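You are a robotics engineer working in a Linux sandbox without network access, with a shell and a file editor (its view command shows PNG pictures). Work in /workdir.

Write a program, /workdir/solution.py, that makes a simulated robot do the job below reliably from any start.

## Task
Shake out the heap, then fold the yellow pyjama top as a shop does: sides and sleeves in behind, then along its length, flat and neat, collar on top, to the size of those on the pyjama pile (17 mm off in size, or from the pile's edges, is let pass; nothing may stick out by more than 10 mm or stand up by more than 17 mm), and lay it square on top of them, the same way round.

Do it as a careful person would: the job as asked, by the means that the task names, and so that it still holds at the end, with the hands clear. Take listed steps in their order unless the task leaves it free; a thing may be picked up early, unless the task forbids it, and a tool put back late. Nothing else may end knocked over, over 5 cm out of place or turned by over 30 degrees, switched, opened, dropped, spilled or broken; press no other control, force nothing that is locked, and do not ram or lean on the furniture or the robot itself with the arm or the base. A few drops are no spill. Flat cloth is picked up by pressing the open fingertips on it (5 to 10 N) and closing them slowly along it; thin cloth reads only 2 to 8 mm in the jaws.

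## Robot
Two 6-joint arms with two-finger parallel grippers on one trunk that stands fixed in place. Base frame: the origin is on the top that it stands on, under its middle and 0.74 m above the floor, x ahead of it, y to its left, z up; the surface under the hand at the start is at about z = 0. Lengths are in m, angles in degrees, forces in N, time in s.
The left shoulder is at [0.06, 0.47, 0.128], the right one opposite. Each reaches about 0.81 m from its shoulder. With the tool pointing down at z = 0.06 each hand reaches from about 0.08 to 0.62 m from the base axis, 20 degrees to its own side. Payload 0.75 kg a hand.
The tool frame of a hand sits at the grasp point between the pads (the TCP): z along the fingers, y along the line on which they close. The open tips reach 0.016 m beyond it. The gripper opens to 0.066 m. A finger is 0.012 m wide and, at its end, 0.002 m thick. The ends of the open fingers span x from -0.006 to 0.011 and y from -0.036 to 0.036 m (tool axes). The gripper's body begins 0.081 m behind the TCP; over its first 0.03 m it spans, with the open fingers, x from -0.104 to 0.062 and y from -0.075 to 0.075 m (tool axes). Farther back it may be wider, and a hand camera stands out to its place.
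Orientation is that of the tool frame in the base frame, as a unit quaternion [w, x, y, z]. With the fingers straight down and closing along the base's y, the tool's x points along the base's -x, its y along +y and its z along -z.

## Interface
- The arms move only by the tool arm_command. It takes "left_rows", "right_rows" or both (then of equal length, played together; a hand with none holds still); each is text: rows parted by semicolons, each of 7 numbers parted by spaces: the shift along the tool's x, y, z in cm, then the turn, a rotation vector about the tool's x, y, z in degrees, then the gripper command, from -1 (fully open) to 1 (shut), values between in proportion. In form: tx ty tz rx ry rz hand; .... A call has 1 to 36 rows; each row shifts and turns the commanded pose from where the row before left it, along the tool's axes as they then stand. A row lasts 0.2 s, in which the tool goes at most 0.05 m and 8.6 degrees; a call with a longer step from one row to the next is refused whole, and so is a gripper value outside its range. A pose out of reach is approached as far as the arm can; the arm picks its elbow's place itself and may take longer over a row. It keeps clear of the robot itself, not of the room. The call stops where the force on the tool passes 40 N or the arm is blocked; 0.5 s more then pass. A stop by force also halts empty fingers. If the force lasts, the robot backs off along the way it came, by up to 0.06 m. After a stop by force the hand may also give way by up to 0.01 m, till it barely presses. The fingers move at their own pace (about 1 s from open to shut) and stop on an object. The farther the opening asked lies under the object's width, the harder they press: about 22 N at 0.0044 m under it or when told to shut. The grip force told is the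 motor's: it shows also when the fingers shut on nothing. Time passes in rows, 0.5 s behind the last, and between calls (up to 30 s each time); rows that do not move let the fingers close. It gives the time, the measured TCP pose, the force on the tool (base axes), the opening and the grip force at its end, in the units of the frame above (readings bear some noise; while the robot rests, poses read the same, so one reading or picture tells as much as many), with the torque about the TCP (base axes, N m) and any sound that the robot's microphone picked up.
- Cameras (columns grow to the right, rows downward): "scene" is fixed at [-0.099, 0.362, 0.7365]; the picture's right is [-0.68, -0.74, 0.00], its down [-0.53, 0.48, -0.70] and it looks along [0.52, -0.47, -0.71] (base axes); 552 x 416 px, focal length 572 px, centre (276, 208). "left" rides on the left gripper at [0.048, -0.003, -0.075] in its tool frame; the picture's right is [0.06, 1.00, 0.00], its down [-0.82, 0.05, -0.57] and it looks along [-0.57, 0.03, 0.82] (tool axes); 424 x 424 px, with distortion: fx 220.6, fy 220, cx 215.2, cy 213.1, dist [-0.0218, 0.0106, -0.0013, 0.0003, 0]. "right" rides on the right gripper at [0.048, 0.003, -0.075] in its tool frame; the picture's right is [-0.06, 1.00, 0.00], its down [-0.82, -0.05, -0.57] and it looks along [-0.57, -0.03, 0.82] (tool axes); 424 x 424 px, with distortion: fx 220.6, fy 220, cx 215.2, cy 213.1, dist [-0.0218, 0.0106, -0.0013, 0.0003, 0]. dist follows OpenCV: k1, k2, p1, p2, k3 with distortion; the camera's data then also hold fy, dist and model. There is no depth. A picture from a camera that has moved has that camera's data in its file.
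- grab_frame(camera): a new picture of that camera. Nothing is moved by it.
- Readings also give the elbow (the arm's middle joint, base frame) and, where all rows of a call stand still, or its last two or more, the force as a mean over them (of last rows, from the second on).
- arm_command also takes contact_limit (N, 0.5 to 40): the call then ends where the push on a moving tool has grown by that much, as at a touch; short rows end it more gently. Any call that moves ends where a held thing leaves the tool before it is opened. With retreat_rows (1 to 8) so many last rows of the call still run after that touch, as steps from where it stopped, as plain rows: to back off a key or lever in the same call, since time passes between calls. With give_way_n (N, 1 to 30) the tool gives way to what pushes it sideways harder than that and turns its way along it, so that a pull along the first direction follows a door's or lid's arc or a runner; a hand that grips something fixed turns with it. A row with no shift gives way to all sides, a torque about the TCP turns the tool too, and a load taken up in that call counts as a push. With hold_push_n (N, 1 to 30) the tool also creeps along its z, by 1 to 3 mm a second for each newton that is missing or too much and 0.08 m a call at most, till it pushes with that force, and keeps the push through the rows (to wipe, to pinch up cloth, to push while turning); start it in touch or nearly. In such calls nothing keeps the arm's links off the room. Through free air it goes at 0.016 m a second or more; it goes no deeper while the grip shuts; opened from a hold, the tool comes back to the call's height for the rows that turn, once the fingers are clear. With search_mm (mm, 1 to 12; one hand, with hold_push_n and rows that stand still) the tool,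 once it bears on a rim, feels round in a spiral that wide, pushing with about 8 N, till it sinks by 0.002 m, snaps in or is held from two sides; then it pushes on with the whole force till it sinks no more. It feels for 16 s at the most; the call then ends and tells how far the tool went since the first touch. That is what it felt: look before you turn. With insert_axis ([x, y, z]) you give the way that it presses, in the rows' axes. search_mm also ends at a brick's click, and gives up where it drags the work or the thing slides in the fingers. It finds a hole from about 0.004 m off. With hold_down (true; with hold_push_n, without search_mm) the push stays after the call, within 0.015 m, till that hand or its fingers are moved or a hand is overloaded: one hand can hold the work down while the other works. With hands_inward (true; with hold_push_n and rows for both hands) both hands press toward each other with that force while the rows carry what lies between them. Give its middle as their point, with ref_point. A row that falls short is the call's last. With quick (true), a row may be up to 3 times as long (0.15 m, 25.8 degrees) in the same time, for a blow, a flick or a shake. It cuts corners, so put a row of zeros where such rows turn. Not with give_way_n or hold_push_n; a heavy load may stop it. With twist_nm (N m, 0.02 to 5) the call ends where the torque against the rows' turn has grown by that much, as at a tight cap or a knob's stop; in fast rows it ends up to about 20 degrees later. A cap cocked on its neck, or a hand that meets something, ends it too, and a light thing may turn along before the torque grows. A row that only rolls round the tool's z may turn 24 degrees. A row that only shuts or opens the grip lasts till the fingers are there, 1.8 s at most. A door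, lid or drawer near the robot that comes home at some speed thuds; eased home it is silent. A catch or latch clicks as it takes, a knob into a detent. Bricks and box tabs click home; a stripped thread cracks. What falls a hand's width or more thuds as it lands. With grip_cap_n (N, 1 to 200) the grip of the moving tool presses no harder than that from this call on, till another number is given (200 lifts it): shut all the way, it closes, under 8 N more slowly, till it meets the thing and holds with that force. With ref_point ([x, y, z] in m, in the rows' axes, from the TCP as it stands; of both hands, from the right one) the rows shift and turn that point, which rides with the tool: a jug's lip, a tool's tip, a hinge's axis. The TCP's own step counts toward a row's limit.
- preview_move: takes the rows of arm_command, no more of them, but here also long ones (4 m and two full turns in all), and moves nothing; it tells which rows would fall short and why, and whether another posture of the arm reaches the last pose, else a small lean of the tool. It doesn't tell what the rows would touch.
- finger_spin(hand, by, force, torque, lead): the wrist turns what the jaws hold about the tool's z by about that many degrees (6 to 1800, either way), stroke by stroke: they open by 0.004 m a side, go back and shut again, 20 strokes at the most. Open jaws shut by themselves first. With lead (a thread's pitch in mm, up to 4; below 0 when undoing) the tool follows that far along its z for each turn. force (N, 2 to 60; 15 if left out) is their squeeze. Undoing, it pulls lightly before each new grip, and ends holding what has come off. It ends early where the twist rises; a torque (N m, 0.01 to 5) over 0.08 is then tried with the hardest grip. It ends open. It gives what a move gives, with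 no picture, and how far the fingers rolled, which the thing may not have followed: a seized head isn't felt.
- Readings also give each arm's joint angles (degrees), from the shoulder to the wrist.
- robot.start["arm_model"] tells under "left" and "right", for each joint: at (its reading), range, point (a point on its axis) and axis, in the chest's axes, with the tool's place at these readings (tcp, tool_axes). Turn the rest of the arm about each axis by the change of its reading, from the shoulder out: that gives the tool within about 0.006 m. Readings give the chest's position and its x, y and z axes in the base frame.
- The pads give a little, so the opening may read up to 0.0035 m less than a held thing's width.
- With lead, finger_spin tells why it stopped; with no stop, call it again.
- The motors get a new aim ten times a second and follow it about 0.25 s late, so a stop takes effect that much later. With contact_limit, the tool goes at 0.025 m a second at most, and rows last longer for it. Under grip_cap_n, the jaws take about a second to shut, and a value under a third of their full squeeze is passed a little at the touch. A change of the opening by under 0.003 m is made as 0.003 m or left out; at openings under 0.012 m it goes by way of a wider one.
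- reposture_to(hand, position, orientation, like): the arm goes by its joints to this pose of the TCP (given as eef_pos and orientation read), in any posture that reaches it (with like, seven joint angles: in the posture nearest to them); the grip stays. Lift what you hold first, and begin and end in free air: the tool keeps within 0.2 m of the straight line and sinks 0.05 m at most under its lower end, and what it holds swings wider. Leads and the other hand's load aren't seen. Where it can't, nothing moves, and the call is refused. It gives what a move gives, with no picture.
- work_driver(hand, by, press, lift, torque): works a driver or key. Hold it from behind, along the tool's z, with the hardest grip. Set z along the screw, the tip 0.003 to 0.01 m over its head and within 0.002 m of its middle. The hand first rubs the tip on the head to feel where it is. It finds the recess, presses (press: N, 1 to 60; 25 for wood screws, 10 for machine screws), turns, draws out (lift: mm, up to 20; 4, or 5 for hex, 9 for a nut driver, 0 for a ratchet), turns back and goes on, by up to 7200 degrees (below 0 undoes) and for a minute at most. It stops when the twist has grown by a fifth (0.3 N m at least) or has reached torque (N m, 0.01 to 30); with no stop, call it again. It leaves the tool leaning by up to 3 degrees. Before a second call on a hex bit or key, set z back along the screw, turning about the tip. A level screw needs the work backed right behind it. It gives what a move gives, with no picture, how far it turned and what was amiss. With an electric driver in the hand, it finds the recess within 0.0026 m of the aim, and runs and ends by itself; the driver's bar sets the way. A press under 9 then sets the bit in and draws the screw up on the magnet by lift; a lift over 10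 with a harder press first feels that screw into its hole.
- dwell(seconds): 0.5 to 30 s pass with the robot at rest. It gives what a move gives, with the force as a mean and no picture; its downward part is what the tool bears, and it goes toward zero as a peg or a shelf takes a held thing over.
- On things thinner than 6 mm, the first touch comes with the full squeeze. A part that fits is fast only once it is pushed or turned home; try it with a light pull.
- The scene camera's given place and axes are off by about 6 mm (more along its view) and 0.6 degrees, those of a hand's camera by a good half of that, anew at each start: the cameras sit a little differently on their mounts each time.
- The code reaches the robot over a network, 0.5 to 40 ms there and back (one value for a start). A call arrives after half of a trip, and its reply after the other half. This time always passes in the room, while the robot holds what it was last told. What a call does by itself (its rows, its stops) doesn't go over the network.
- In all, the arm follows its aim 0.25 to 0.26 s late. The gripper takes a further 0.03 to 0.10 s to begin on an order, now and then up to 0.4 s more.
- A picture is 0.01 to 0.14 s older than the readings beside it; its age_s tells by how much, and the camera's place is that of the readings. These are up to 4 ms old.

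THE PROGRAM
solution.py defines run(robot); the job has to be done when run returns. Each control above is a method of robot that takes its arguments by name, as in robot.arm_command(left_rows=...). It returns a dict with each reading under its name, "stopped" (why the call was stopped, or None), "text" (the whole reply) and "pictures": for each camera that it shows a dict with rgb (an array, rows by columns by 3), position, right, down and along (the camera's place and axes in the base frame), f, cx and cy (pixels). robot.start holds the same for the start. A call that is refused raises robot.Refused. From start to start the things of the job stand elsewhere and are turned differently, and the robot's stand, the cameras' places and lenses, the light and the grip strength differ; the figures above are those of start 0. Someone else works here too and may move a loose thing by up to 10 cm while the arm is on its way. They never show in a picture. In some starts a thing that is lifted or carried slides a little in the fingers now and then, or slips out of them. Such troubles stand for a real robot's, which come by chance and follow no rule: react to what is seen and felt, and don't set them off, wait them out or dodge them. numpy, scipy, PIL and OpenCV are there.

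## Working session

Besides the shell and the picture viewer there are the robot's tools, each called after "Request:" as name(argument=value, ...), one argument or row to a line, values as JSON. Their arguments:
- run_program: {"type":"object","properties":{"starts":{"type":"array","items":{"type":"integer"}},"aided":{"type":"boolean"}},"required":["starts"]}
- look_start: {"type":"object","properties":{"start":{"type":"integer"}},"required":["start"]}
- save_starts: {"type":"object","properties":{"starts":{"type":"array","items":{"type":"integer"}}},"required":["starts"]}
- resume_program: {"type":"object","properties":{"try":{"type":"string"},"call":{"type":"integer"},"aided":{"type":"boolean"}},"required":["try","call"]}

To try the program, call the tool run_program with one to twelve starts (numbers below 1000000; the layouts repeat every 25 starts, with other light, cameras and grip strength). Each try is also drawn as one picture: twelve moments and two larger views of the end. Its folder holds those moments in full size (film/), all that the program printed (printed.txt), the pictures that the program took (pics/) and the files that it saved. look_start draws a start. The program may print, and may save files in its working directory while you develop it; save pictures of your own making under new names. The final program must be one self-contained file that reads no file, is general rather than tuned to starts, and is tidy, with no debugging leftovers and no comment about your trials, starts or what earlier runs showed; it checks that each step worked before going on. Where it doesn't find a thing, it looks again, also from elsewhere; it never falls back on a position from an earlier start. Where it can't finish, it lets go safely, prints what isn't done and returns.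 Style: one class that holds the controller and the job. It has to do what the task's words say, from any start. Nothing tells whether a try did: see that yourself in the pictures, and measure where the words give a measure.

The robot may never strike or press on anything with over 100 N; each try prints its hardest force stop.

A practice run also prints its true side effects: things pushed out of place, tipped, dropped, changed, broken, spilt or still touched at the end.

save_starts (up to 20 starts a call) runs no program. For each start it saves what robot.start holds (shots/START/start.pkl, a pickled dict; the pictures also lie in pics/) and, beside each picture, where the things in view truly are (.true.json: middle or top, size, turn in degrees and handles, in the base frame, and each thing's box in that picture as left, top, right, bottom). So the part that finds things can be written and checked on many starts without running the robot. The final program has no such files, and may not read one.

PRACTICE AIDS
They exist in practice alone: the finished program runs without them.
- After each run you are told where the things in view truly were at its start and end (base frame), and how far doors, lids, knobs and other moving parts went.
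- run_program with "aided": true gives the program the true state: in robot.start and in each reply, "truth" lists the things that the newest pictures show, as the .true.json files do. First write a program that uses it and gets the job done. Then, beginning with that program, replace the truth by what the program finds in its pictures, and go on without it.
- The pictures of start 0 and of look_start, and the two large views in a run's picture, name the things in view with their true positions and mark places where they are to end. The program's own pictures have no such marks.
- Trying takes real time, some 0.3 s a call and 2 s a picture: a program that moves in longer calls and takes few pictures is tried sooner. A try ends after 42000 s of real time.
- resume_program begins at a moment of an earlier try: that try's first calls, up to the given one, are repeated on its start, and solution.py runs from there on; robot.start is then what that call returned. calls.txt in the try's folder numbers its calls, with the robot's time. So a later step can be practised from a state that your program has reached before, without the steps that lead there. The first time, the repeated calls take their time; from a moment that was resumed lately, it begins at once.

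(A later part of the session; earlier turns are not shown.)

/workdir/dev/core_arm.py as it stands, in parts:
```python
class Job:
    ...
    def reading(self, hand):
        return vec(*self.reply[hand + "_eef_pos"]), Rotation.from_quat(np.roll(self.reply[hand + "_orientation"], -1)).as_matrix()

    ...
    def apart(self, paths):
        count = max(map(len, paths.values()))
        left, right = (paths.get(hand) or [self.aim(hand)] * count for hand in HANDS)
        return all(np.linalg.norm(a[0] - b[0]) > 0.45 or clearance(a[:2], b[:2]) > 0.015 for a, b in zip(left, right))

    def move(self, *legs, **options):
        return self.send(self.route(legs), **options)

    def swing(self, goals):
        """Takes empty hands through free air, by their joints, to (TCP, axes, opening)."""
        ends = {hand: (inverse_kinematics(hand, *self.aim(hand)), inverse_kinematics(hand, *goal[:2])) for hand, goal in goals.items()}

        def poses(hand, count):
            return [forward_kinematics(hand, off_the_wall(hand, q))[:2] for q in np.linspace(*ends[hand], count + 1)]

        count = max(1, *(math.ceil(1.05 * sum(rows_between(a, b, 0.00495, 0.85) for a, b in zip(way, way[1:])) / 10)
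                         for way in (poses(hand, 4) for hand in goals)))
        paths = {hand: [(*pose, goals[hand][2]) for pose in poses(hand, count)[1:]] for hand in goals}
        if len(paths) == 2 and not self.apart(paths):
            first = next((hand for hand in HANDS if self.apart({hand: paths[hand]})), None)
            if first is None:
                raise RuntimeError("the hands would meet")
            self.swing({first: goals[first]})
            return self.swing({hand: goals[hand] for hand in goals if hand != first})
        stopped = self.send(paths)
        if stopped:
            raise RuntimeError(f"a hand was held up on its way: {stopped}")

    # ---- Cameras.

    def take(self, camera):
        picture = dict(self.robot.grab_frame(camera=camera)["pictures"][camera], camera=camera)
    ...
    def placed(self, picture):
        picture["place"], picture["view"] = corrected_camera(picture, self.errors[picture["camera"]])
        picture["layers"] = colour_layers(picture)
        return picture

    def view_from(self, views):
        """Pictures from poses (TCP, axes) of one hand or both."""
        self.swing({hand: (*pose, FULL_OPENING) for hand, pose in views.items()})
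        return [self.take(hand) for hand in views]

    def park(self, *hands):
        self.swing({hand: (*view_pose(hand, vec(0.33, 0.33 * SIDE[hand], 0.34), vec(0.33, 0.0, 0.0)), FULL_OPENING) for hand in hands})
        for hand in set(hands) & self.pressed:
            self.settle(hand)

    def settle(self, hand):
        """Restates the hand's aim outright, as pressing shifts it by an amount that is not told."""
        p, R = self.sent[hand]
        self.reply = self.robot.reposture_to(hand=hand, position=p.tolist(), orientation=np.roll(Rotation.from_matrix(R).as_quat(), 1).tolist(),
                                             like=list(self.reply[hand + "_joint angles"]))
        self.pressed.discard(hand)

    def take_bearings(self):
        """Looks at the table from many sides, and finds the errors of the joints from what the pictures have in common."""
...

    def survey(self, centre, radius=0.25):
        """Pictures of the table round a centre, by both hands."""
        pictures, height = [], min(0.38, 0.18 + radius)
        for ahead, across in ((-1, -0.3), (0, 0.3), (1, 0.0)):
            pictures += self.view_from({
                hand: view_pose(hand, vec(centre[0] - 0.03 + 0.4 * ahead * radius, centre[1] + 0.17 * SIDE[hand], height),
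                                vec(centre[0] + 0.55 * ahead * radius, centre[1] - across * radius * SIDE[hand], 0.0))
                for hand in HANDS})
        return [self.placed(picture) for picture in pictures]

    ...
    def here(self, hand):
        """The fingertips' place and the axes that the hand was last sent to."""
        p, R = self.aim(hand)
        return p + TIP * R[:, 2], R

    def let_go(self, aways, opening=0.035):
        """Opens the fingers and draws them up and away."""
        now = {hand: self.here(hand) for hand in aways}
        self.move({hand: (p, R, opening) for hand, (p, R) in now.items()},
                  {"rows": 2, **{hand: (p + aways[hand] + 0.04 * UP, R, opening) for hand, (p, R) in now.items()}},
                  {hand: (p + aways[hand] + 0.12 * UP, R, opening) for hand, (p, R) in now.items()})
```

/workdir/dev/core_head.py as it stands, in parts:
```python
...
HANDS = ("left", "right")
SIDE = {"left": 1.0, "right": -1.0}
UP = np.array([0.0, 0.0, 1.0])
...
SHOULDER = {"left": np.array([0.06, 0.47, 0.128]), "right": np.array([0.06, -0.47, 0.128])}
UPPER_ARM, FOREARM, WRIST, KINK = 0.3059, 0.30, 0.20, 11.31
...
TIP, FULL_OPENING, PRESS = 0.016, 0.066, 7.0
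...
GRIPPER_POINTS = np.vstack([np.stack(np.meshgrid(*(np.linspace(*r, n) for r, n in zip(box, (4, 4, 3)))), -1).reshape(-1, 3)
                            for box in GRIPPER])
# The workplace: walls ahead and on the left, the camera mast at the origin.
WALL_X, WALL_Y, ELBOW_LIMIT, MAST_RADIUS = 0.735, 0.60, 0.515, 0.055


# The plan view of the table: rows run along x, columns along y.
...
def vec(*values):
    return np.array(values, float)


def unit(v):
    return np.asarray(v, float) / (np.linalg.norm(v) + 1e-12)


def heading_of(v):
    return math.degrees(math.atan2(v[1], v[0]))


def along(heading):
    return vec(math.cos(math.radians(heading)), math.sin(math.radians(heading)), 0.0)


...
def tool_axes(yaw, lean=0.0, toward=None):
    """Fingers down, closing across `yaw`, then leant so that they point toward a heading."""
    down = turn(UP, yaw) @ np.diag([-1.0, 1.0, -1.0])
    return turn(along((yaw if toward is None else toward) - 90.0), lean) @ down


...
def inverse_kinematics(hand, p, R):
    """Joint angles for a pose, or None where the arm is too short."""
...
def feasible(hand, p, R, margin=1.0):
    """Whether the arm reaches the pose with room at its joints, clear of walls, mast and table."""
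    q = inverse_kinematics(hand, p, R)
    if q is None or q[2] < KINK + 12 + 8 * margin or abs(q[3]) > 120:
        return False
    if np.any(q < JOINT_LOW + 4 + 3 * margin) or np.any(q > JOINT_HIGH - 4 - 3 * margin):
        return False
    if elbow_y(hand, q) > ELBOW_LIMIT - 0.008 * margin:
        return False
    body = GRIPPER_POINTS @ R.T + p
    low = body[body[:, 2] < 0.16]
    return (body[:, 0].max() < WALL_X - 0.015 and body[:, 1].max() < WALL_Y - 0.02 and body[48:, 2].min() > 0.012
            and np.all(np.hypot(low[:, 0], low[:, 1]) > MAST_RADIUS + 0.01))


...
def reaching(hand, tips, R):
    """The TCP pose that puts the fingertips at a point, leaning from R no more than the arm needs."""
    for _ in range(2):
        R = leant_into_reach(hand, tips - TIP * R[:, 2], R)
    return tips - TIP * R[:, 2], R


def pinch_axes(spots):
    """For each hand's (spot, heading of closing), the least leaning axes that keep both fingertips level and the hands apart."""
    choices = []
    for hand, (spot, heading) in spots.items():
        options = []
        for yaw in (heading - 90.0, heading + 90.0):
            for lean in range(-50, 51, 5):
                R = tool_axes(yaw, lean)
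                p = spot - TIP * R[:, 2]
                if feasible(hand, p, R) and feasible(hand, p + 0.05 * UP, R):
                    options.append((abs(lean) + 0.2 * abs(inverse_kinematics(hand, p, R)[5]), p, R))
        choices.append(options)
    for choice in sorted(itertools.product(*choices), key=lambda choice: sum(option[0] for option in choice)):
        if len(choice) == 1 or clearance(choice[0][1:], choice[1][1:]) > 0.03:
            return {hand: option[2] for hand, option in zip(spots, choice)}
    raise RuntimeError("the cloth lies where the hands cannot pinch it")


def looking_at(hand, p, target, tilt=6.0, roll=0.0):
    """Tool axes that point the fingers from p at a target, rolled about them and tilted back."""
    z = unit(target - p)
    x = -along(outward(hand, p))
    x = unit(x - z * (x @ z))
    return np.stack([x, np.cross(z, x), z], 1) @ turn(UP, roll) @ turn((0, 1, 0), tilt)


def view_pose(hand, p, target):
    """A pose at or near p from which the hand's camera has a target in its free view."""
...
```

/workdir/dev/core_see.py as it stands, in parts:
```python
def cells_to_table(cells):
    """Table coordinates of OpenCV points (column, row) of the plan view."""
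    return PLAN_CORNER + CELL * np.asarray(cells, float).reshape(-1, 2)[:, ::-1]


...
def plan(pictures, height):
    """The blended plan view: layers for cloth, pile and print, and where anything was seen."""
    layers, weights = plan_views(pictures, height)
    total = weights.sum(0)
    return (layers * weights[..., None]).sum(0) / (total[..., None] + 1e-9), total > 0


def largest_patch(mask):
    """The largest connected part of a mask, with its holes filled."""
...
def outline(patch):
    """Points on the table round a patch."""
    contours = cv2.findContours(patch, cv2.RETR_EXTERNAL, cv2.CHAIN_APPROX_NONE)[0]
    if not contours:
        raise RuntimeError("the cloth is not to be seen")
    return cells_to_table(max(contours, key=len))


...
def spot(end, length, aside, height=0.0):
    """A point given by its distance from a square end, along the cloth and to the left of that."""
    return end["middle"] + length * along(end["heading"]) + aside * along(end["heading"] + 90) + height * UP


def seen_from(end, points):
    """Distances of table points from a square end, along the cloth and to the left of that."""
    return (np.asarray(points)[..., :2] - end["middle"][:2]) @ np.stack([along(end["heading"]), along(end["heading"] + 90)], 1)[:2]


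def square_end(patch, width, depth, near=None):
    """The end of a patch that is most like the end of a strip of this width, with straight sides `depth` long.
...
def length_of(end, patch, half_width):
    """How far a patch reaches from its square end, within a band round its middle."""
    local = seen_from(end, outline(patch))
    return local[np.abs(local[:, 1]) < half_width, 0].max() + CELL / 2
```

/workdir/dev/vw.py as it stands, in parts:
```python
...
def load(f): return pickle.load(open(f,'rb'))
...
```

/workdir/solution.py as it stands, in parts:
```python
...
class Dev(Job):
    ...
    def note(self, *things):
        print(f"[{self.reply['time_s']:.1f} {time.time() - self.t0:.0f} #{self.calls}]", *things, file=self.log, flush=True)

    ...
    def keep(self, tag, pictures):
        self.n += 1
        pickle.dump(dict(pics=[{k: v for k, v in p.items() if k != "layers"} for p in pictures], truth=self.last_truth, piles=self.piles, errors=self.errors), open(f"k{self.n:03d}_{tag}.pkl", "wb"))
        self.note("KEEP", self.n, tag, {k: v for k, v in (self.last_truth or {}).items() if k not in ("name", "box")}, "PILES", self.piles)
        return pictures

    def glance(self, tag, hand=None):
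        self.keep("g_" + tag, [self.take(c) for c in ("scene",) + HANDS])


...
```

```bash
cd /workdir/dev; cp core_arm.py core_arm_v3.py; python3 - <<'E'
s=open('core_head.py').read()
s=s.replace('''WALL_X, WALL_Y, ELBOW_LIMIT, MAST_RADIUS = 0.735, 0.60, 0.515, 0.055

''','''WALL_X, WALL_Y, ELBOW_LIMIT, MAST_RADIUS, FOOT_RADIUS = 0.735, 0.60, 0.515, 0.055, 0.12
''')
s=s.replace('''            and np.all(np.hypot(low[:, 0], low[:, 1]) > MAST_RADIUS + 0.01))''','''            and np.all(np.hypot(low[:, 0], low[:, 1]) > MAST_RADIUS + 0.01)
            and np.all(np.linalg.norm(low[:, :2] - SHOULDER[hand][:2], axis=1) > FOOT_RADIUS))''')
s=s.replace('''def pinch_axes(spots):
    """For each hand's (spot, heading of closing), the least leaning axes that keep both fingertips level and the hands apart."""''','''def pinch_axes(spots, twist=0.0):
    """For each hand's (spot, heading of closing), the least leaning axes that keep both fingertips level and the hands apart.

    The wrists keep room to turn by `twist` about the vertical afterwards.
    """''')
s=s.replace("0.2 * abs(inverse_kinematics(hand, p, R)[5]), p, R","0.2 * abs(inverse_kinematics(hand, p, R)[5] - twist / 2), p, R")
s=s.replace('''def looking_at(''','''def upright(R):
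    """The axes with the fingers straight down that close in the same direction as R."""
    return tool_axes(heading_of(R[:, 1]) - 90.0)


def looking_at(''')
open('core_head.py','w').write(s)
s=open('core_arm.py').read()
s=s.replace('''            raise RuntimeError(f"a hand was held up on its way: {stopped}")
''','''            raise RuntimeError(f"a hand was held up on its way: {stopped}")
        for hand in goals:
            if hand in self.pressed or np.linalg.norm(self.reading(hand)[0] - self.sent[hand][0]) > 0.02:
                self.settle(hand)
''')
s=s.replace('''        for hand in set(hands) & self.pressed:
            self.settle(hand)
''','')
s=s.replace("pictures, height = [], min(0.38, 0.18 + radius)","pictures, height = [], min(0.38, level + 0.05 + 1.3 * radius)").replace("def survey(self, centre, radius=0.25):","def survey(self, centre, radius=0.25, level=0.0):").replace("centre[1] - across * radius * SIDE[hand], 0.0))","centre[1] - across * radius * SIDE[hand], level))")
s=s.replace("centre[1] + 0.17 * SIDE[hand], height","centre[1] + (0.09 + 0.32 * radius) * SIDE[hand], height")
s=s[:s.index("    def let_go(")]+'''    def let_go(self, aways, opening=0.035, rise=0.04):
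        """Opens the fingers and draws them away and up."""
        now = {hand: self.here(hand) for hand in aways}
        self.move({hand: (p, R, opening) for hand, (p, R) in now.items()},
                  {"rows": 2, "pace": 0.02, **{hand: (p + aways[hand] + rise * UP, R, opening) for hand, (p, R) in now.items()}},
                  {hand: (p + aways[hand] + 0.12 * UP, R, opening) for hand, (p, R) in now.items()})
'''
open('core_arm.py','w').write(s)
E
cat > core_plan.py <<'E'
def pile_in(pictures):
    """The pile's top: its middle, the heading of its collar, its size and its outline."""
    layers = plan(pictures, 0.04)[0]
    patch = largest_patch(layers[..., 1] > 0.5)
    moon = cv2.findNonZero(patch * (layers[..., 2] > 0.5).astype(np.uint8))
    if moon is None:
        return None
    end = square_end(patch, 0.18, 0.17, heading_of(cells_to_table(cv2.findNonZero(patch)).mean(0) - cells_to_table(moon).mean(0)))
    if end is None:
        return None
    length = length_of(end, patch, 0.09)
    return dict(end, middle=spot(end, length / 2, 0), length=length + RIM, width=end["width"] + RIM, outline=outline(patch))


def pushes(pile, shifts):
    """Start, goal and axes of the right hand for each (angle to the pile's heading, distance), or None if it cannot get behind."""
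    found = []
    for angle, distance in shifts:
        if abs(distance) < 0.012:
            continue
        heading = pile["heading"] + angle + 180 * (distance < 0)
        way = along(heading)
        edge = spot(pile, 0, 0, 0.009) - (pile["width" if angle else "length"] / 2 + 0.008) * way
        start, goal = edge - 0.03 * way, edge + abs(distance) * way
        options = (tool_axes(yaw, lean, heading) for lean in (15, 20, 10, 25, 30, 5, 35) for yaw in (heading, heading + 180))
        R = next((R for R in options if all(feasible("right", p - TIP * R[:, 2], R) for p in (start, goal, (start + goal) / 2))), None)
        if R is None:
            return None
        found.append((start, goal, R))
        pile = dict(pile, middle=pile["middle"] + abs(distance) * way)
    return found


def pushes_to(pile, goal):
    """Pushes that bring the pile's middle to a goal, in an order that the hand can manage."""
    ahead, aside = seen_from(pile, goal)
    ways = ([(90, aside), (0, ahead)], [(0, ahead), (90, aside)], [(90, aside / 2), (0, ahead), (90, aside / 2)])
    return next((found for found in (pushes(pile, shifts) for shifts in ways) if found is not None), None)


def place_in_reach(pile, cloth):
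    """The place, short of the cloth, where both hands reach the pile best and to which it can be slid and back."""
    options = []
    for ahead, aside in itertools.product(np.arange(-0.22, 0.17, 0.02), np.arange(0.0, 0.42, 0.01)):
        there = dict(pile, middle=spot(pile, ahead, aside))
        room = np.hypot(*np.maximum(0, np.abs(seen_from(there, cloth)) - (pile["length"] / 2, pile["width"] / 2)).T).min()
        near = min(spot(there, -0.1, side * 0.075)[0] for side in (-1, 1))
        if room > 0.025 and near > 0.16 and there["middle"][1] < cloth[:, 1].min():
            reach = np.linalg.norm((spot(there, 0.135, 0.075) - SHOULDER["left"])[:2])
            options.append((10 * max(0, reach - 0.69) + 0.15 * (abs(ahead) > 0.01) + abs(ahead) + 0.5 * aside, reach, ahead, aside))
    for _, reach, ahead, aside in sorted(options):
        there = dict(pile, middle=spot(pile, ahead, aside))
        if reach < 0.78 and pushes_to(pile, there["middle"]) is not None and pushes_to(there, pile["middle"]) is not None:
            return there["middle"]
    raise RuntimeError("the pile cannot be brought within reach of both hands")


E
cat > /tmp/t.py <<'E'
import json,time
for f in ('core_head','core_cam','core_see','core_plan'): exec(open(f'/workdir/dev/{f}.py').read())
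for yc in (0.05,):
  cloth=np.array([(x,yc-0.1) for x in np.linspace(0.12,0.355,20)]+[(0.355,y) for y in np.linspace(yc-0.1,yc+0.1,10)])
  for n,x,y,h in json.load(open('/workdir/dev/piles.json')):
    pile=dict(middle=vec(x,y,0),heading=h,length=0.229,width=0.189); t=time.time()
    try:
        m=place_in_reach(pile,cloth); th=dict(pile,middle=m)
        print(n,h,m[:2].round(2),seen_from(pile,m).round(2),round(np.linalg.norm((spot(th,0.135,0.075)-SHOULDER['left'])[:2]),3),round(np.linalg.norm((spot(th,-0.1,0.075)-SHOULDER['left'])[:2]),3),len(pushes_to(pile,m)),len(pushes_to(th,pile['middle'])),round(time.time()-t,1))
    except RuntimeError as e: print(n,e)
E
python3 /tmp/t.py; grep -h "\] pack " ../runs/011_start{0,2,5,6,10}/log.txt | cut -c1-220
```

```text
0 2 [ 0.33 -0.17] [-0.04  0.2 ] 0.689 0.593 2 2 0.1
1 15 [ 0.28 -0.22] [0.02 0.21] 0.671 0.652 2 2 0.1
2 21 [ 0.31 -0.23] [-0.    0.21] 0.682 0.682 1 1 0.0
3 the pile cannot be brought within reach of both hands
4 the pile cannot be brought within reach of both hands
5 13 [ 0.31 -0.22] [-0.   0.2] 0.69 0.651 1 1 0.0
6 0 [ 0.31 -0.18] [-0.06  0.25] 0.69 0.59 2 2 0.1
7 29 [ 0.3  -0.27] [-0.   0.1] 0.685 0.729 1 1 0.0
8 1 [ 0.32 -0.17] [-0.12  0.24] 0.687 0.59 3 2 0.0
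9 -2 [ 0.29 -0.18] [-0.    0.17] 0.69 0.59 1 1 0.0
10 15 [ 0.35 -0.19] [-0.    0.19] 0.684 0.64 1 1 0.0
11 3 [ 0.29 -0.2 ] [-0.16  0.26] 0.688 0.612 3 2 0.1
12 -15 [ 0.28 -0.2 ] [-0.12  0.14] 0.734 0.591 2 2 0.0
13 32 [ 0.39 -0.22] [-0.    0.14] 0.687 0.708 1 1 0.0
14 the pile cannot be brought within reach of both hands
15 -14 [ 0.28 -0.2 ] [-0.14  0.11] 0.733 0.593 2 2 0.0
16 -16 [ 0.29 -0.2 ] [-0.14  0.15] 0.739 0.59 2 2 0.0
17 -13 [ 0.29 -0.2 ] [-0.04  0.16] 0.731 0.591 2 2 0.0
18 -12 [ 0.32 -0.19] [-0.16  0.17] 0.742 0.598 2 3 0.1
19 -17 [ 0.28 -0.21] [-0.18  0.12] 0.746 0.596 2 2 0.0
20 the pile cannot be brought within reach of both hands
21 34 [ 0.34 -0.25] [-0.   0.2] 0.683 0.734 1 1 0.0
22 -7 [ 0.29 -0.19] [-0.18  0.14] 0.707 0.588 2 3 0.0
23 the pile cannot be brought within reach of both hands
24 19 [ 0.34 -0.21] [-0.    0.19] 0.683 0.66 1 1 0.0
[298.3 1979 #205] pack {'middle': array([0.3628, 0.0416, 0.    ]), 'heading': -176.58499724327578, 'width': 0.19569008576152472, 'fit': 0.7609265, 'length': 0.24670841873700627}
[260.9 1824 #185] pack {'middle': array([0.3721, 0.0338, 0.    ]), 'heading': 2.9747894168234836, 'width': 0.21360763628705715, 'fit': 0.9007827, 'length': 0.22562125781115178}
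[228.4 1712 #160] pack {'middle': array([0.3703, 0.0113, 0.    ]), 'heading': 1.9551036870153666, 'width': 0.22558332618473825, 'fit': 0.61826557, 'length': 0.22905467028053128}
[255.8 1800 #180] pack {'middle': array([0.3628, 0.0287, 0.    ]), 'heading': -179.84603960316497, 'width': 0.20330295579264987, 'fit': 0.92017674, 'length': 0.22599344027176743}
[286.6 1868 #205] pack {'middle': array([0.3467, 0.0261, 0.    ]), 'heading': 176.79936926078994, 'width': 0.20869158063522458, 'fit': 0.9513755, 'length': 0.22299435991123515}
```

```bash
cd /workdir/dev; python3 - <<'E'
s=open('core_plan.py').read()
s=s[:s.index('def pushes(')]+'''def slid(pile, distance, twist):
    """The pile after it has gone to its left (below zero: right) along an arc on which it turns by `twist`."""
    chord = distance * np.sinc(twist / 360)
    return dict(pile, middle=pile["middle"] + chord * along(pile["heading"] + 90 + twist / 2), heading=pile["heading"] + twist)


def arc_to(pile, goal):
    """Distance and twist of the arc that takes the pile's middle to a goal."""
    ahead, aside = seen_from(pile, goal)
    twist = -2 * math.degrees(math.atan(ahead / aside))
    return math.copysign(math.hypot(ahead, aside), aside) / np.sinc(twist / 360), twist


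def pushing(pile, distance, twist):
    """Fingertip poses of the right hand that steer the pile along an arc, or None if it cannot follow."""
    side = -math.copysign(1, distance)
    offset = np.clip(0.014 * math.radians(twist) / distance, -0.065, 0.05)
    stages = [(pile, 0.036)] + [(slid(pile, share * distance, share * twist), 0.006) for share in np.linspace(0, 1, 6)]
    for lean, yaw in itertools.product((15, 20, 10, 25, 30, 5, 35), (90, -90)):
        poses = [(spot(stage, offset, side * (pile["width"] / 2 + gap), 0.009),
                  tool_axes(stage["heading"] + yaw, lean, stage["heading"] - 90 * side)) for stage, gap in stages]
        if all(feasible("right", p - TIP * R[:, 2], R) for p, R in poses):
            if np.ptp([inverse_kinematics("right", p - TIP * R[:, 2], R)[5] for p, R in poses]) < 180:
                return poses
    return None


def way_into_reach(pile, cloth):
    """The arc on which to slide the pile so that both hands reach it, short of the cloth and with a way back."""
    options = []
    for distance, twist in itertools.product(np.arange(0.03, 0.36, 0.01), range(-60, 61, 3)):
        there = slid(pile, distance, twist)
        room = np.hypot(*np.maximum(0, np.abs(seen_from(there, cloth)) - (pile["length"] / 2, pile["width"] / 2)).T).min()
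        first, last = (spot(there, ahead, 0.075) for ahead in (0.135, -0.1))
        if room > 0.025 and last[0] > 0.15 and there["middle"][1] < cloth[:, 1].min() and abs(twist) < 260 * distance:
            reach = max(np.linalg.norm((first - SHOULDER["left"])[:2]), np.linalg.norm((last - SHOULDER["left"])[:2]) + 0.02)
            options.append((10 * max(0, reach - 0.70) + 0.5 * distance + 0.0015 * abs(twist) / distance, reach, distance, twist))
    for _, reach, distance, twist in sorted(options):
        if reach < 0.78 and pushing(pile, distance, twist) and pushing(slid(pile, distance + 0.01, twist), -distance, -twist):
            return distance, twist
    raise RuntimeError("the pile cannot be brought within reach of both hands")


'''
open('core_plan.py','w').write(s)
E
cat > /tmp/t.py <<'E'
import json,time
for f in ('core_head','core_cam','core_see','core_plan'): exec(open(f'/workdir/dev/{f}.py').read())
for yc in (0.05,):
  cloth=np.array([(x,yc-0.1) for x in np.linspace(0.12,0.355,20)]+[(0.355,y) for y in np.linspace(yc-0.1,yc+0.1,10)])
  for n,x,y,h in json.load(open('/workdir/dev/piles.json')):
    pile=dict(middle=vec(x,y,0),heading=h,length=0.229,width=0.189); t=time.time()
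    try:
        d,tw=way_into_reach(pile,cloth); th=slid(pile,d,tw)
        print(n,h,th['middle'][:2].round(2),round(d,2),tw,round(np.linalg.norm((spot(th,0.135,0.075)-SHOULDER['left'])[:2]),3),round(np.linalg.norm((spot(th,-0.1,0.075)-SHOULDER['left'])[:2]),3),np.round(arc_to(th,pile['middle']),2),round(time.time()-t,1))
    except RuntimeError as e: print(n,e)
E
python3 /tmp/t.py
```

```text
0 2 [ 0.36 -0.17] 0.2 3 0.701 0.607 [-0.2 -3. ] 0.1
1 15 [ 0.27 -0.24] 0.19 0 0.686 0.674 [-0.19  0.  ] 0.1
2 21 [ 0.31 -0.22] 0.22 0 0.672 0.672 [-0.22  0.  ] 0.1
3 the pile cannot be brought within reach of both hands
4 -27 [ 0.44 -0.15] 0.27 60 0.668 0.668 [ -0.27 -60.  ] 0.1
5 13 [ 0.32 -0.23] 0.19 0 0.699 0.661 [-0.19  0.  ] 0.1
6 0 [ 0.36 -0.18] 0.25 6 0.701 0.612 [-0.25 -6.  ] 0.1
7 29 [ 0.27 -0.22] 0.15 0 0.635 0.682 [-0.15 -0.  ] 0.0
8 1 [ 0.4  -0.16] 0.25 15 0.693 0.632 [ -0.25 -15.  ] 0.0
9 -2 [ 0.29 -0.19] 0.16 0 0.698 0.6 [-0.16 -0.  ] 0.0
10 15 [ 0.35 -0.2 ] 0.18 0 0.693 0.65 [-0.18 -0.  ] 0.0
11 3 [ 0.41 -0.17] 0.29 15 0.693 0.639 [ -0.29 -15.  ] 0.0
12 -15 [ 0.37 -0.17] 0.2 24 0.695 0.615 [ -0.2 -24. ] 0.1
13 32 [ 0.38 -0.19] 0.17 0 0.657 0.679 [-0.17 -0.  ] 0.1
14 20 [ 0.25 -0.22] 0.18 -18 0.694 0.628 [-0.18 18.  ] 0.1
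15 -14 [ 0.39 -0.16] 0.18 27 0.694 0.623 [ -0.18 -27.  ] 0.1
16 -16 [ 0.39 -0.17] 0.21 30 0.695 0.632 [ -0.21 -30.  ] 0.1
17 -13 [ 0.32 -0.17] 0.19 12 0.694 0.589 [ -0.19 -12.  ] 0.0
18 -12 [ 0.42 -0.16] 0.24 33 0.688 0.642 [ -0.24 -33.  ] 0.0
19 -17 [ 0.42 -0.16] 0.22 36 0.69 0.637 [ -0.22 -36.  ] 0.0
20 the pile cannot be brought within reach of both hands
21 34 [ 0.32 -0.21] 0.25 -6 0.647 0.671 [-0.25  6.  ] 0.1
22 -7 [ 0.43 -0.16] 0.19 27 0.699 0.646 [ -0.19 -27.  ] 0.1
23 -23 [ 0.44 -0.17] 0.25 51 0.696 0.677 [ -0.25 -51.  ] 0.1
24 19 [ 0.35 -0.22] 0.18 0 0.693 0.67 [-0.18  0.  ] 0.0
```

```bash
cd /workdir/dev; sed -i 's/abs(twist) < 260 \* distance/abs(twist) < 300 * distance/' core_plan.py
cat > /tmp/t.py <<'E'
import json,time
for f in ('core_head','core_cam','core_see','core_plan'): exec(open(f'/workdir/dev/{f}.py').read())
for n,x,y,h in json.load(open('/workdir/dev/piles.json')):
    pile=dict(middle=vec(x,y,0),heading=h,length=0.229,width=0.189); t=time.time()
    yc=max(0.05,max(spot(pile,a,0.09)[1] for a in (-0.11,0.09))+0.29)
    cloth=np.array([(x,yc-0.1) for x in np.linspace(0.14,0.355,20)]+[(0.355,y) for y in np.linspace(yc-0.1,yc+0.1,10)])
    try:
        d,tw=way_into_reach(pile,cloth); th=slid(pile,d,tw)
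        if abs(tw)>15 or yc>0.05: print(n,h,round(yc,3),th['middle'][:2].round(2),round(d,2),tw,round(np.linalg.norm((spot(th,0.135,0.075)-SHOULDER['left'])[:2]),3),round(np.linalg.norm((spot(th,-0.1,0.075)-SHOULDER['left'])[:2]),3))
    except RuntimeError as e:
        print(n,yc,e)
        for d,tw in ((0.16,-42),(0.14,-40),(0.2,54),(0.18,50)):
            th=slid(pile,d,tw); print('  ',d,tw,th['middle'].round(2),spot(th,-0.1,0.075).round(2),pushing(pile,d,tw) is not None,pushing(slid(pile,d+.01,tw),-d,-tw) is not None)
E
python3 /tmp/t.py
```

```text
3 0.055498483805095006 the pile cannot be brought within reach of both hands
   0.16 -42 [ 0.24 -0.2   0.  ] [ 0.15 -0.11  0.  ] False True
   0.14 -40 [ 0.24 -0.22  0.  ] [ 0.15 -0.13  0.  ] False True
   0.2 54 [ 0.1  -0.26  0.  ] [ 0.02 -0.35  0.  ] True True
   0.18 50 [ 0.12 -0.26  0.  ] [ 0.03 -0.35  0.  ] True True
4 -27 0.05 [ 0.44 -0.15] 0.27 60 0.668 0.668
7 29 0.058 [ 0.27 -0.22] 0.15 0 0.635 0.682
12 -15 0.05 [ 0.37 -0.17] 0.2 24 0.695 0.615
13 32 0.078 [ 0.38 -0.19] 0.17 0 0.657 0.679
14 20 0.05 [ 0.25 -0.22] 0.18 -18 0.694 0.628
15 -14 0.061 [ 0.4  -0.15] 0.19 24 0.697 0.611
16 -16 0.05 [ 0.39 -0.17] 0.21 30 0.695 0.632
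18 -12 0.05 [ 0.42 -0.16] 0.24 33 0.688 0.642
19 -17 0.05 [ 0.42 -0.16] 0.22 36 0.69 0.637
20 0.07710715526375139 the pile cannot be brought within reach of both hands
   0.16 -42 [ 0.57 -0.24  0.  ] [ 0.61 -0.12  0.  ] True False
   0.14 -40 [ 0.56 -0.25  0.  ] [ 0.59 -0.13  0.  ] True False
   0.2 54 [ 0.46 -0.15  0.  ] [ 0.34 -0.13  0.  ] True False
   0.18 50 [ 0.46 -0.17  0.  ] [ 0.34 -0.14  0.  ] True False
22 -7 0.05 [ 0.43 -0.16] 0.19 27 0.699 0.646
23 -23 0.05 [ 0.44 -0.17] 0.25 51 0.696 0.677
```

```bash
cd /workdir/dev; python3 - <<'E'
s=open('core_plan.py').read()
a=s.index('def pushing('); b=s.index('def way_into_reach')
s=s[:a]+'''def pushing(hand, pile, distance, twist):
    """Fingertip poses that steer the pile along an arc, or None if the hand cannot follow."""
    side = -math.copysign(1, distance)
    offset = np.clip(0.014 * math.radians(twist) / distance, -0.065, 0.05)
    stages = [(pile, 0.036)] + [(slid(pile, share * distance, share * twist), 0.006) for share in np.linspace(0, 1, 6)]
    for lean, yaw in itertools.product((15, 20, 10, 25, 30, 5, 35, 45), (90, -90)):
        poses = [(spot(stage, offset, side * (pile["width"] / 2 + gap), 0.009),
                  tool_axes(stage["heading"] + yaw, lean, stage["heading"] - 90 * side)) for stage, gap in stages]
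        if all(feasible(hand, p - TIP * R[:, 2], R) for p, R in poses):
            if np.ptp([inverse_kinematics(hand, p - TIP * R[:, 2], R)[5] for p, R in poses]) < 180:
                return poses
    return None


def pushes(pile, distance, twist):
    """The hands and their poses that slide the pile along an arc, in one push or two; None if they cannot."""
    whole = pushing("right", pile, distance, twist)
    if whole:
        return [("right", whole)]
    for share in (0.4, 0.25, 0.55):
        first = pushing("left", pile, share * distance, share * twist)
        rest = first and pushing("right", slid(pile, share * distance, share * twist), (1 - share) * distance, (1 - share) * twist)
        if rest:
            return [("left", first), ("right", rest)]
    return None


'''+s[b:]
s=s.replace("pushing(pile, distance, twist) and pushing(slid(pile, distance + 0.01, twist), -distance, -twist)","pushes(pile, distance, twist) and pushes(slid(pile, distance, twist), -distance, -twist)")
open('core_plan.py','w').write(s)
s=open('core_head.py').read()
s=s.replace("0.055, 0.12\n","0.055, 0.09\nRIM = 0.012  # The rounded rim of a folded top, which does not show in its top's colour.\n")
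open('core_head.py','w').write(s)
E
sed -i 's/pushing(pile,d,tw)/pushes(pile,d,tw)/; s/pushing(slid/pushes(slid/' /tmp/t.py; python3 /tmp/t.py | grep "^3 \|^20\|cannot\|^  "
cat > mk <<'E'
#!/bin/bash
cd /workdir/dev; cat core_head.py core_cam.py core_see.py core_plan.py core_arm.py "$@" > ../solution.py
E
cat > job_pile.py <<'E'

    # ---- The pile.

    def look_down(self, centre, level):
        """Pictures by the right hand from all round a place that is too far for the left."""
        pictures = []
        for offset in ((-0.1, 0.0), (0.0, 0.09), (-0.02, -0.1), (0.05, 0.0)):
            pictures += self.view_from({"right": view_pose("right", vec(centre[0] + offset[0], centre[1] + offset[1], level + 0.25),
                                                           vec(centre[0], centre[1], level))})
        return [self.placed(picture) for picture in pictures]

    def find_pile(self, near):
        pile = pile_in(self.keep("pile", self.look_down(near, 0.04)))
        self.note("pile", {k: v for k, v in pile.items() if k != "outline"})
        return pile

    def slide(self, pile, distance, twist):
        """Slides the pile along an arc, with two open fingertips against its side."""
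        planned = pushes(pile, distance, twist)
        if planned is None:
            raise RuntimeError("the hands cannot get behind the pile")
        for hand, poses in planned:
            self.park(*HANDS)
            (start, first), (goal, last) = poses[0], poses[-1]
            back = unit(poses[-2][0] - goal)
            self.swing({hand: (*reaching(hand, start + 0.14 * UP, first), FULL_OPENING)})
            self.move({hand: (start + 0.02 * UP, first, FULL_OPENING)}, {"rows": 2, hand: (start, first, FULL_OPENING)})
            self.move(*({"pace": 0.014, hand: (p, R, FULL_OPENING)} for p, R in poses[1:]))
            self.glance("pushed")
            self.move({hand: (goal + 0.025 * back + 0.01 * UP, last, FULL_OPENING)}, {hand: (goal + 0.03 * back + 0.14 * UP, last, FULL_OPENING)})
        return slid(pile, distance, twist)
E
cat > xp2.py <<'E'

    def work(self):
        pictures = self.take_bearings()
        home = pile = self.find_pile(pile_in(pictures)["middle"])
        yc = max(0.05, pile["outline"][:, 1].max() + 0.296)
        cloth = np.array([(x, yc - 0.1) for x in np.linspace(0.14, 0.355, 20)] + [(0.355, y) for y in np.linspace(yc - 0.1, yc + 0.1, 10)])
        way = way_into_reach(pile, cloth)
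        there = self.slide(pile, *way); self.note("expected", way, there["middle"], there["heading"])
        pile = self.find_pile(there["middle"])
        way = arc_to(pile, home["middle"])
        there = self.slide(pile, *way); self.note("expected", way, there["middle"], there["heading"])
        pile = self.find_pile(there["middle"])
E
python3 - <<'E'
import pickle
print({round(pickle.load(open(f'/workdir/shots/{n}/start.pkl','rb'))['left_eef_pos'][0],4):n for n in range(25)})
E
```

```text
3 0.055498483805095006 the pile cannot be brought within reach of both hands
   0.16 -42 [ 0.24 -0.2   0.  ] [ 0.15 -0.11  0.  ] False True
   0.14 -40 [ 0.24 -0.22  0.  ] [ 0.15 -0.13  0.  ] False True
   0.2 54 [ 0.1  -0.26  0.  ] [ 0.02 -0.35  0.  ] True True
   0.18 50 [ 0.12 -0.26  0.  ] [ 0.03 -0.35  0.  ] True True
20 -28 0.077 [ 0.45 -0.15] 0.2 60 0.673 0.667
{0.3538: 0, 0.2828: 1, 0.2896: 2, 0.3096: 3, 0.2728: 4, 0.3109: 5, 0.2957: 6, 0.3384: 7, 0.3044: 8, 0.2927: 9, 0.302: 10, 0.3157: 11, 0.3505: 12, 0.3706: 13, 0.3042: 14, 0.3566: 15, 0.3596: 16, 0.2762: 17, 0.3215: 18, 0.3034: 19, 0.3075: 20, 0.2962: 21, 0.276: 22, 0.3113: 23, 0.3512: 24}
```

```bash
cd /workdir/dev; ls job_pile.py xp2.py core_plan.py; cat > /tmp/t2.py <<'E'
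for f in ('core_head','core_cam','core_see','core_plan'): exec(open(f'/workdir/dev/{f}.py').read())
np.set_printoptions(precision=3,suppress=True,linewidth=200)
pile=dict(middle=vec(0.266,-0.358,0),heading=31,length=0.229,width=0.189)
d,tw=0.16,-42
for lean,yaw in ((15,90),(15,-90),(5,-90)):
  for sh in (0,0.5,1):
    st=slid(pile,sh*d,sh*tw); p=spot(st,-0.064,-0.1,0.009); R=tool_axes(st['heading']+yaw,lean,st['heading']+90); p=p-TIP*R[:,2]
    body=GRIPPER_POINTS@R.T+p; low=body[body[:,2]<0.16]
    print(lean,yaw,p,feasible('right',p,R),inverse_kinematics('right',p,R),np.linalg.norm(low[:,:2]-SHOULDER['right'][:2],axis=1).min().round(3),np.linalg.norm(p-WRIST*R[:,2]-SHOULDER['right']).round(3))
E
python3 /tmp/t2.py
```

```text
core_plan.py
job_pile.py
xp2.py
15 90 [ 0.265 -0.48   0.024] True [ -13.274   -5.965  141.726   12.99    55.53  -142.706] 0.136 0.254
15 90 [ 0.193 -0.397  0.024] False [   8.742  -25.087  158.838   20.243   48.405 -105.058] 0.069 0.169
15 90 [ 0.156 -0.294  0.024] True [ 55.441 -23.066 157.451  11.16   32.307 -32.306] 0.103 0.177
15 -90 [ 0.265 -0.48   0.024] True [-13.274  -5.965 141.726  12.99   55.53   37.294] 0.121 0.254
15 -90 [ 0.193 -0.397  0.024] False [  8.742 -25.087 158.838  20.243  48.405  74.942] 0.069 0.169
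15 -90 [ 0.156 -0.294  0.024] False [ 55.441 -23.066 157.451  11.16   32.307 147.694] 0.037 0.177
5 -90 [ 0.263 -0.478  0.025] True [ -6.133 -11.489 145.841   5.299  48.793  49.265] 0.111 0.234
5 -90 [ 0.193 -0.394  0.025] False [ 23.271 -25.626 157.493   6.642  47.174  98.795] 0.069 0.176
5 -90 [ 0.157 -0.291  0.025] False [ 59.995 -16.793 150.773   2.464  41.317 159.212] 0.064 0.21
```

```bash
cd /workdir/dev; python3 - <<'E'
s=open('core_plan.py').read()
s=s.replace("last[0] > 0.15 and","last[0] > 0.08 and")
s=s.replace("options.append((10 * max(0, reach - 0.70) + 0.5 * distance + 0.0015 * abs(twist) / distance, reach, distance, twist))",
"cost = 10 * max(0, reach - 0.70) + 10 * max(0, 0.15 - last[0]) + 0.5 * distance + 0.0015 * abs(twist) / distance\n            options.append((cost, reach, distance, twist))")
open('core_plan.py','w').write(s)
s=open('devrun.py').read()
import re
s=re.sub(r"KEYS = .*","KEYS = {0.3538: 0, 0.2828: 1, 0.2896: 2, 0.3096: 3, 0.2728: 4, 0.3109: 5, 0.2957: 6, 0.3384: 7, 0.3044: 8, 0.2927: 9, 0.302: 10, 0.3157: 11, 0.3505: 12, 0.3706: 13, 0.3042: 14, 0.3566: 15, 0.3596: 16, 0.2762: 17, 0.3215: 18, 0.3034: 19, 0.3075: 20, 0.2962: 21, 0.276: 22, 0.3113: 23, 0.3512: 24}",s)
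open('devrun.py','w').write(s)
E
python3 /tmp/t.py | grep "^3 \|^20\|cannot\|^  "; printf '\n\ndef variant(s):\n    return {}\n' > v0.py; ./mk job_pile.py xp2.py devrun.py v0.py; cd /workdir; python3 dev/fake2.py 3 20 2>&1 | tail; tail -5 /tmp/fk3/log.txt | cut -c1-200
```

```text
3 31 0.055 [ 0.22 -0.18] 0.19 -33 0.648 0.571
20 -28 0.077 [ 0.45 -0.15] 0.2 60 0.673 0.667
3 real 2
sim time 104 releases 0
failed the hands cannot get behind the pile
20 real 2
sim time 76 releases 0
[100.3 2 #91]    4  r [ 0.258 -0.279  0.276] e[-0. -0.  0.] F[0.6, 0.7, 0.5] g0.066 
[102.5 2 #93]    8  r [ 0.246 -0.452  0.275] e[ 0. -0.  0.] F[0.6, 0.7, 0.5] g0.066 
[104.0 2 #95]    5  r [ 0.312 -0.358  0.275] e[-0. -0.  0.] F[0.6, 0.7, 0.5] g0.066 
[104.0 2 #96] KEEP 5 pile {'own_corners': [[0.0, 0.0, 0.0], [0.0, 0.0, 0.0], [0.0, 0.0, 0.0], [0.0, 0.0, 0.0]]} PILES {}
[104.0 2 #96] pile {'middle': array([ 0.2665, -0.3577,  0.    ]), 'heading': 31.027147717560723, 'width': 0.19414068352511962, 'fit': 0.9999798, 'length': 0.23456499167383818}
```

Request:
run_program(
  starts=[3,4,20,14,19,11],
  aided=true,
)

```text
start 3: the program ran to its end; ended at 110 s after 97 calls; force stops 0; side effects: pj pile was pushed out of place; picture: runs/013_start3/film.png
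truly, at the start (base frame, m): yellow pyjama top middle [0.288, 0.057, 0.032], its own corners (two of the hem, then the upper outer ends) [[0.209, 0.053, 0.001], [0.281, 0.062, 0.001], [0.337, -0.041, 0.001], [0.233, 0.134, 0.001]], the middle of its top edge [0.372, 0.035, 0.005], 20% lying open; folded pyjama top middle [0.266, -0.358, 0.031], turned -59.0 degrees; folded pyjama top middle [0.271, -0.353, 0.01], turned -61.0 degrees
truly, at the end (base frame, m): yellow pyjama top middle [0.288, 0.057, 0.032], its own corners (two of the hem, then the upper outer ends) [[0.209, 0.053, 0.001], [0.281, 0.062, 0.001], [0.337, -0.041, 0.001], [0.233, 0.134, 0.001]], the middle of its top edge [0.372, 0.035, 0.005], 20% lying open; folded pyjama top middle [0.278, -0.345, 0.031], turned -105.0 degrees; folded pyjama top middle [0.267, -0.347, 0.01], turned -97.0 degrees
3 real 108

start 4: the program ran to its end; ended at 106 s after 96 calls; force stops 0; side effects: none; picture: runs/013_start4/film.png
truly, at the start (base frame, m): yellow pyjama top middle [0.288, 0.057, 0.032], its own corners (two of the hem, then the upper outer ends) [[0.209, 0.053, 0.001], [0.281, 0.062, 0.001], [0.337, -0.041, 0.001], [0.233, 0.134, 0.001]], the middle of its top edge [0.372, 0.035, 0.005], 20% lying open; folded pyjama top middle [0.457, -0.412, 0.031], turned -117.0 degrees; folded pyjama top middle [0.466, -0.408, 0.01], turned -119.0 degrees
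truly, at the end (base frame, m): yellow pyjama top middle [0.288, 0.057, 0.032], its own corners (two of the hem, then the upper outer ends) [[0.209, 0.053, 0.001], [0.281, 0.062, 0.001], [0.337, -0.041, 0.001], [0.233, 0.134, 0.001]], the middle of its top edge [0.372, 0.035, 0.005], 20% lying open; folded pyjama top middle [0.455, -0.401, 0.031], turned -117.0 degrees; folded pyjama top middle [0.471, -0.4, 0.01], turned -112.0 degrees
4 real 112

start 20: the program ran to its end; ended at 104 s after 96 calls; force stops 0; side effects: none; picture: runs/013_start20/film.png
truly, at the start (base frame, m): yellow pyjama top middle [0.282, 0.039, 0.032], its own corners (two of the hem, then the upper outer ends) [[0.361, 0.043, 0.001], [0.289, 0.034, 0.001], [0.233, 0.137, 0.001], [0.337, -0.038, 0.001]], the middle of its top edge [0.198, 0.061, 0.005], 20% lying open; folded pyjama top middle [0.455, -0.344, 0.031], turned -118.0 degrees; folded pyjama top middle [0.464, -0.34, 0.01], turned -121.0 degrees
truly, at the end (base frame, m): yellow pyjama top middle [0.282, 0.039, 0.032], its own corners (two of the hem, then the upper outer ends) [[0.361, 0.043, 0.001], [0.289, 0.034, 0.001], [0.233, 0.137, 0.001], [0.337, -0.038, 0.001]], the middle of its top edge [0.198, 0.061, 0.005], 20% lying open; folded pyjama top middle [0.452, -0.337, 0.031], turned -118.0 degrees; folded pyjama top middle [0.472, -0.339, 0.01], turned -110.0 degrees
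20 real 101

start 14: the program ran to its end; ended at 103 s after 96 calls; force stops 0; side effects: none; picture: runs/013_start14/film.png
truly, at the start (base frame, m): yellow pyjama top middle [0.288, 0.057, 0.032], its own corners (two of the hem, then the upper outer ends) [[0.209, 0.053, 0.001], [0.281, 0.062, 0.001], [0.337, -0.041, 0.001], [0.233, 0.134, 0.001]], the middle of its top edge [0.372, 0.035, 0.005], 20% lying open; folded pyjama top middle [0.287, -0.399, 0.031], turned -70.0 degrees; folded pyjama top middle [0.295, -0.389, 0.01], turned -72.0 degrees
truly, at the end (base frame, m): yellow pyjama top middle [0.288, 0.057, 0.032], its own corners (two of the hem, then the upper outer ends) [[0.209, 0.053, 0.001], [0.281, 0.062, 0.001], [0.337, -0.041, 0.001], [0.233, 0.134, 0.001]], the middle of its top edge [0.372, 0.035, 0.005], 20% lying open; folded pyjama top middle [0.286, -0.396, 0.031], turned -76.0 degrees; folded pyjama top middle [0.298, -0.392, 0.01], turned -76.0 degrees
14 real 102

start 19: the program ran to its end; ended at 103 s after 96 calls; force stops 0; side effects: none; picture: runs/013_start19/film.png
truly, at the start (base frame, m): yellow pyjama top middle [0.288, 0.057, 0.032], its own corners (two of the hem, then the upper outer ends) [[0.209, 0.053, 0.001], [0.281, 0.062, 0.001], [0.337, -0.041, 0.001], [0.233, 0.134, 0.001]], the middle of its top edge [0.372, 0.035, 0.005], 20% lying open; folded pyjama top middle [0.421, -0.375, 0.031], turned -107.0 degrees; folded pyjama top middle [0.431, -0.374, 0.01], turned -109.0 degrees
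truly, at the end (base frame, m): yellow pyjama top middle [0.288, 0.057, 0.032], its own corners (two of the hem, then the upper outer ends) [[0.209, 0.053, 0.001], [0.281, 0.062, 0.001], [0.337, -0.041, 0.001], [0.233, 0.134, 0.001]], the middle of its top edge [0.372, 0.035, 0.005], 20% lying open; folded pyjama top middle [0.41, -0.368, 0.031], turned -111.0 degrees; folded pyjama top middle [0.42, -0.373, 0.01], turned -111.0 degrees
19 real 106

start 11: the program ran to its end; ended at 110 s after 96 calls; force stops 0; side effects: none; picture: runs/013_start11/film.png
truly, at the start (base frame, m): yellow pyjama top middle [0.282, 0.039, 0.032], its own corners (two of the hem, then the upper outer ends) [[0.361, 0.044, 0.001], [0.289, 0.035, 0.001], [0.233, 0.137, 0.001], [0.337, -0.038, 0.001]], the middle of its top edge [0.198, 0.061, 0.005], 20% lying open; folded pyjama top middle [0.462, -0.45, 0.031], turned -87.0 degrees; folded pyjama top middle [0.473, -0.445, 0.01], turned -90.0 degrees
truly, at the end (base frame, m): yellow pyjama top middle [0.282, 0.038, 0.032], its own corners (two of the hem, then the upper outer ends) [[0.361, 0.044, 0.001], [0.289, 0.035, 0.001], [0.233, 0.137, 0.001], [0.337, -0.038, 0.001]], the middle of its top edge [0.198, 0.061, 0.005], 20% lying open; folded pyjama top middle [0.453, -0.44, 0.031], turned -87.0 degrees; folded pyjama top middle [0.467, -0.44, 0.01], turned -87.0 degrees
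11 real 129
```

```bash
cd /workdir; for s in 3 4 20 14 19 11; do echo "-- $s"; grep -E "expected|KEEP [0-9]+ pile" runs/013_start$s/log.txt | sed -E 's/^\[[^]]*\] //; s/KEEP.*PILES//' | cut -c1-150; done; grep -c settle runs/013_start*/log.txt | tr '\n' ' '
```

```text
-- 3
 {True: ([0.266, -0.358, 0.031], -59.0), False: ([0.271, -0.353, 0.01], -61.0)}
expected (0.20000000000000004, -36) [ 0.217  -0.1691  0.    ] -4.1604441687697715
 {True: ([0.233, -0.284, 0.031], -72.0), False: ([0.245, -0.284, 0.01], -73.0)}
expected (-0.08725391218499734, -38.8076228817303) [ 0.2641 -0.3601  0.    ] -18.567403749365518
 {True: ([0.278, -0.345, 0.031], -105.0), False: ([0.267, -0.347, 0.01], -97.0)}
-- 4
 {True: ([0.457, -0.412, 0.031], -117.0), False: ([0.466, -0.408, 0.01], -119.0)}
expected (0.25, 54) [ 0.4476 -0.1687  0.    ] 28.230611025608397
 {True: ([0.455, -0.172, 0.031], -58.0), False: ([0.466, -0.173, 0.01], -61.0)}
expected (-0.24894111828891574, -62.73114884583792) [ 0.4528 -0.4095  0.    ] -30.198596393991252
 {True: ([0.455, -0.401, 0.031], -117.0), False: ([0.471, -0.4, 0.01], -112.0)}
-- 20
 {True: ([0.455, -0.344, 0.031], -118.0), False: ([0.464, -0.34, 0.01], -121.0)}
expected (0.19000000000000003, 57) [ 0.4509 -0.1598  0.    ] 29.41145940269476
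 {True: ([0.454, -0.162, 0.031], -57.0), False: ([0.465, -0.162, 0.01], -60.0)}
expected (-0.18894569909744477, -65.1719755964323) [ 0.4538 -0.342   0.    ] -31.985970669970897
 {True: ([0.452, -0.337, 0.031], -118.0), False: ([0.472, -0.339, 0.01], -110.0)}
-- 14
 {True: ([0.287, -0.399, 0.031], -70.0), False: ([0.295, -0.389, 0.01], -72.0)}
expected (0.19000000000000003, -21) [ 0.25   -0.2145  0.    ] -0.8747638083074207
 {True: ([0.258, -0.216, 0.031], -90.0), False: ([0.27, -0.218, 0.01], -90.0)}
expected (-0.18556232205869308, 15.88935735673919) [ 0.2816 -0.4008  0.    ] 16.749452022563297
 {True: ([0.286, -0.396, 0.031], -76.0), False: ([0.298, -0.392, 0.01], -76.0)}
-- 19
 {True: ([0.421, -0.375, 0.031], -107.0), False: ([0.431, -0.374, 0.01], -109.0)}
expected (0.22000000000000003, 33) [ 0.418  -0.1637  0.    ] 16.43185712826846
 {True: ([0.419, -0.16, 0.031], -71.0), False: ([0.432, -0.158, 0.01], -72.0)}
expected (-0.21647438540042088, -37.79425342000747) [ 0.4178 -0.3806  0.    ] -18.61227221137262
 {True: ([0.41, -0.368, 0.031], -111.0), False: ([0.42, -0.373, 0.01], -111.0)}
-- 11
 {True: ([0.462, -0.45, 0.031], -87.0), False: ([0.473, -0.445, 0.01], -90.0)}
expected (0.29000000000000004, 15) [ 0.4092 -0.165   0.    ] 17.812527805784214
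 {True: ([0.398, -0.172, 0.031], -69.0), False: ([0.41, -0.172, 0.01], -70.0)}
expected (-0.2847352182425803, -16.963551678800197) [ 0.461  -0.4495  0.    ] 4.300790500791354
 {True: ([0.453, -0.44, 0.031], -87.0), False: ([0.467, -0.44, 0.01], -87.0)}
runs/013_start11/log.txt:0 runs/013_start14/log.txt:0 runs/013_start19/log.txt:0 runs/013_start20/log.txt:0 runs/013_start3/log.txt:1 runs/013_start4/log.txt:0 
```

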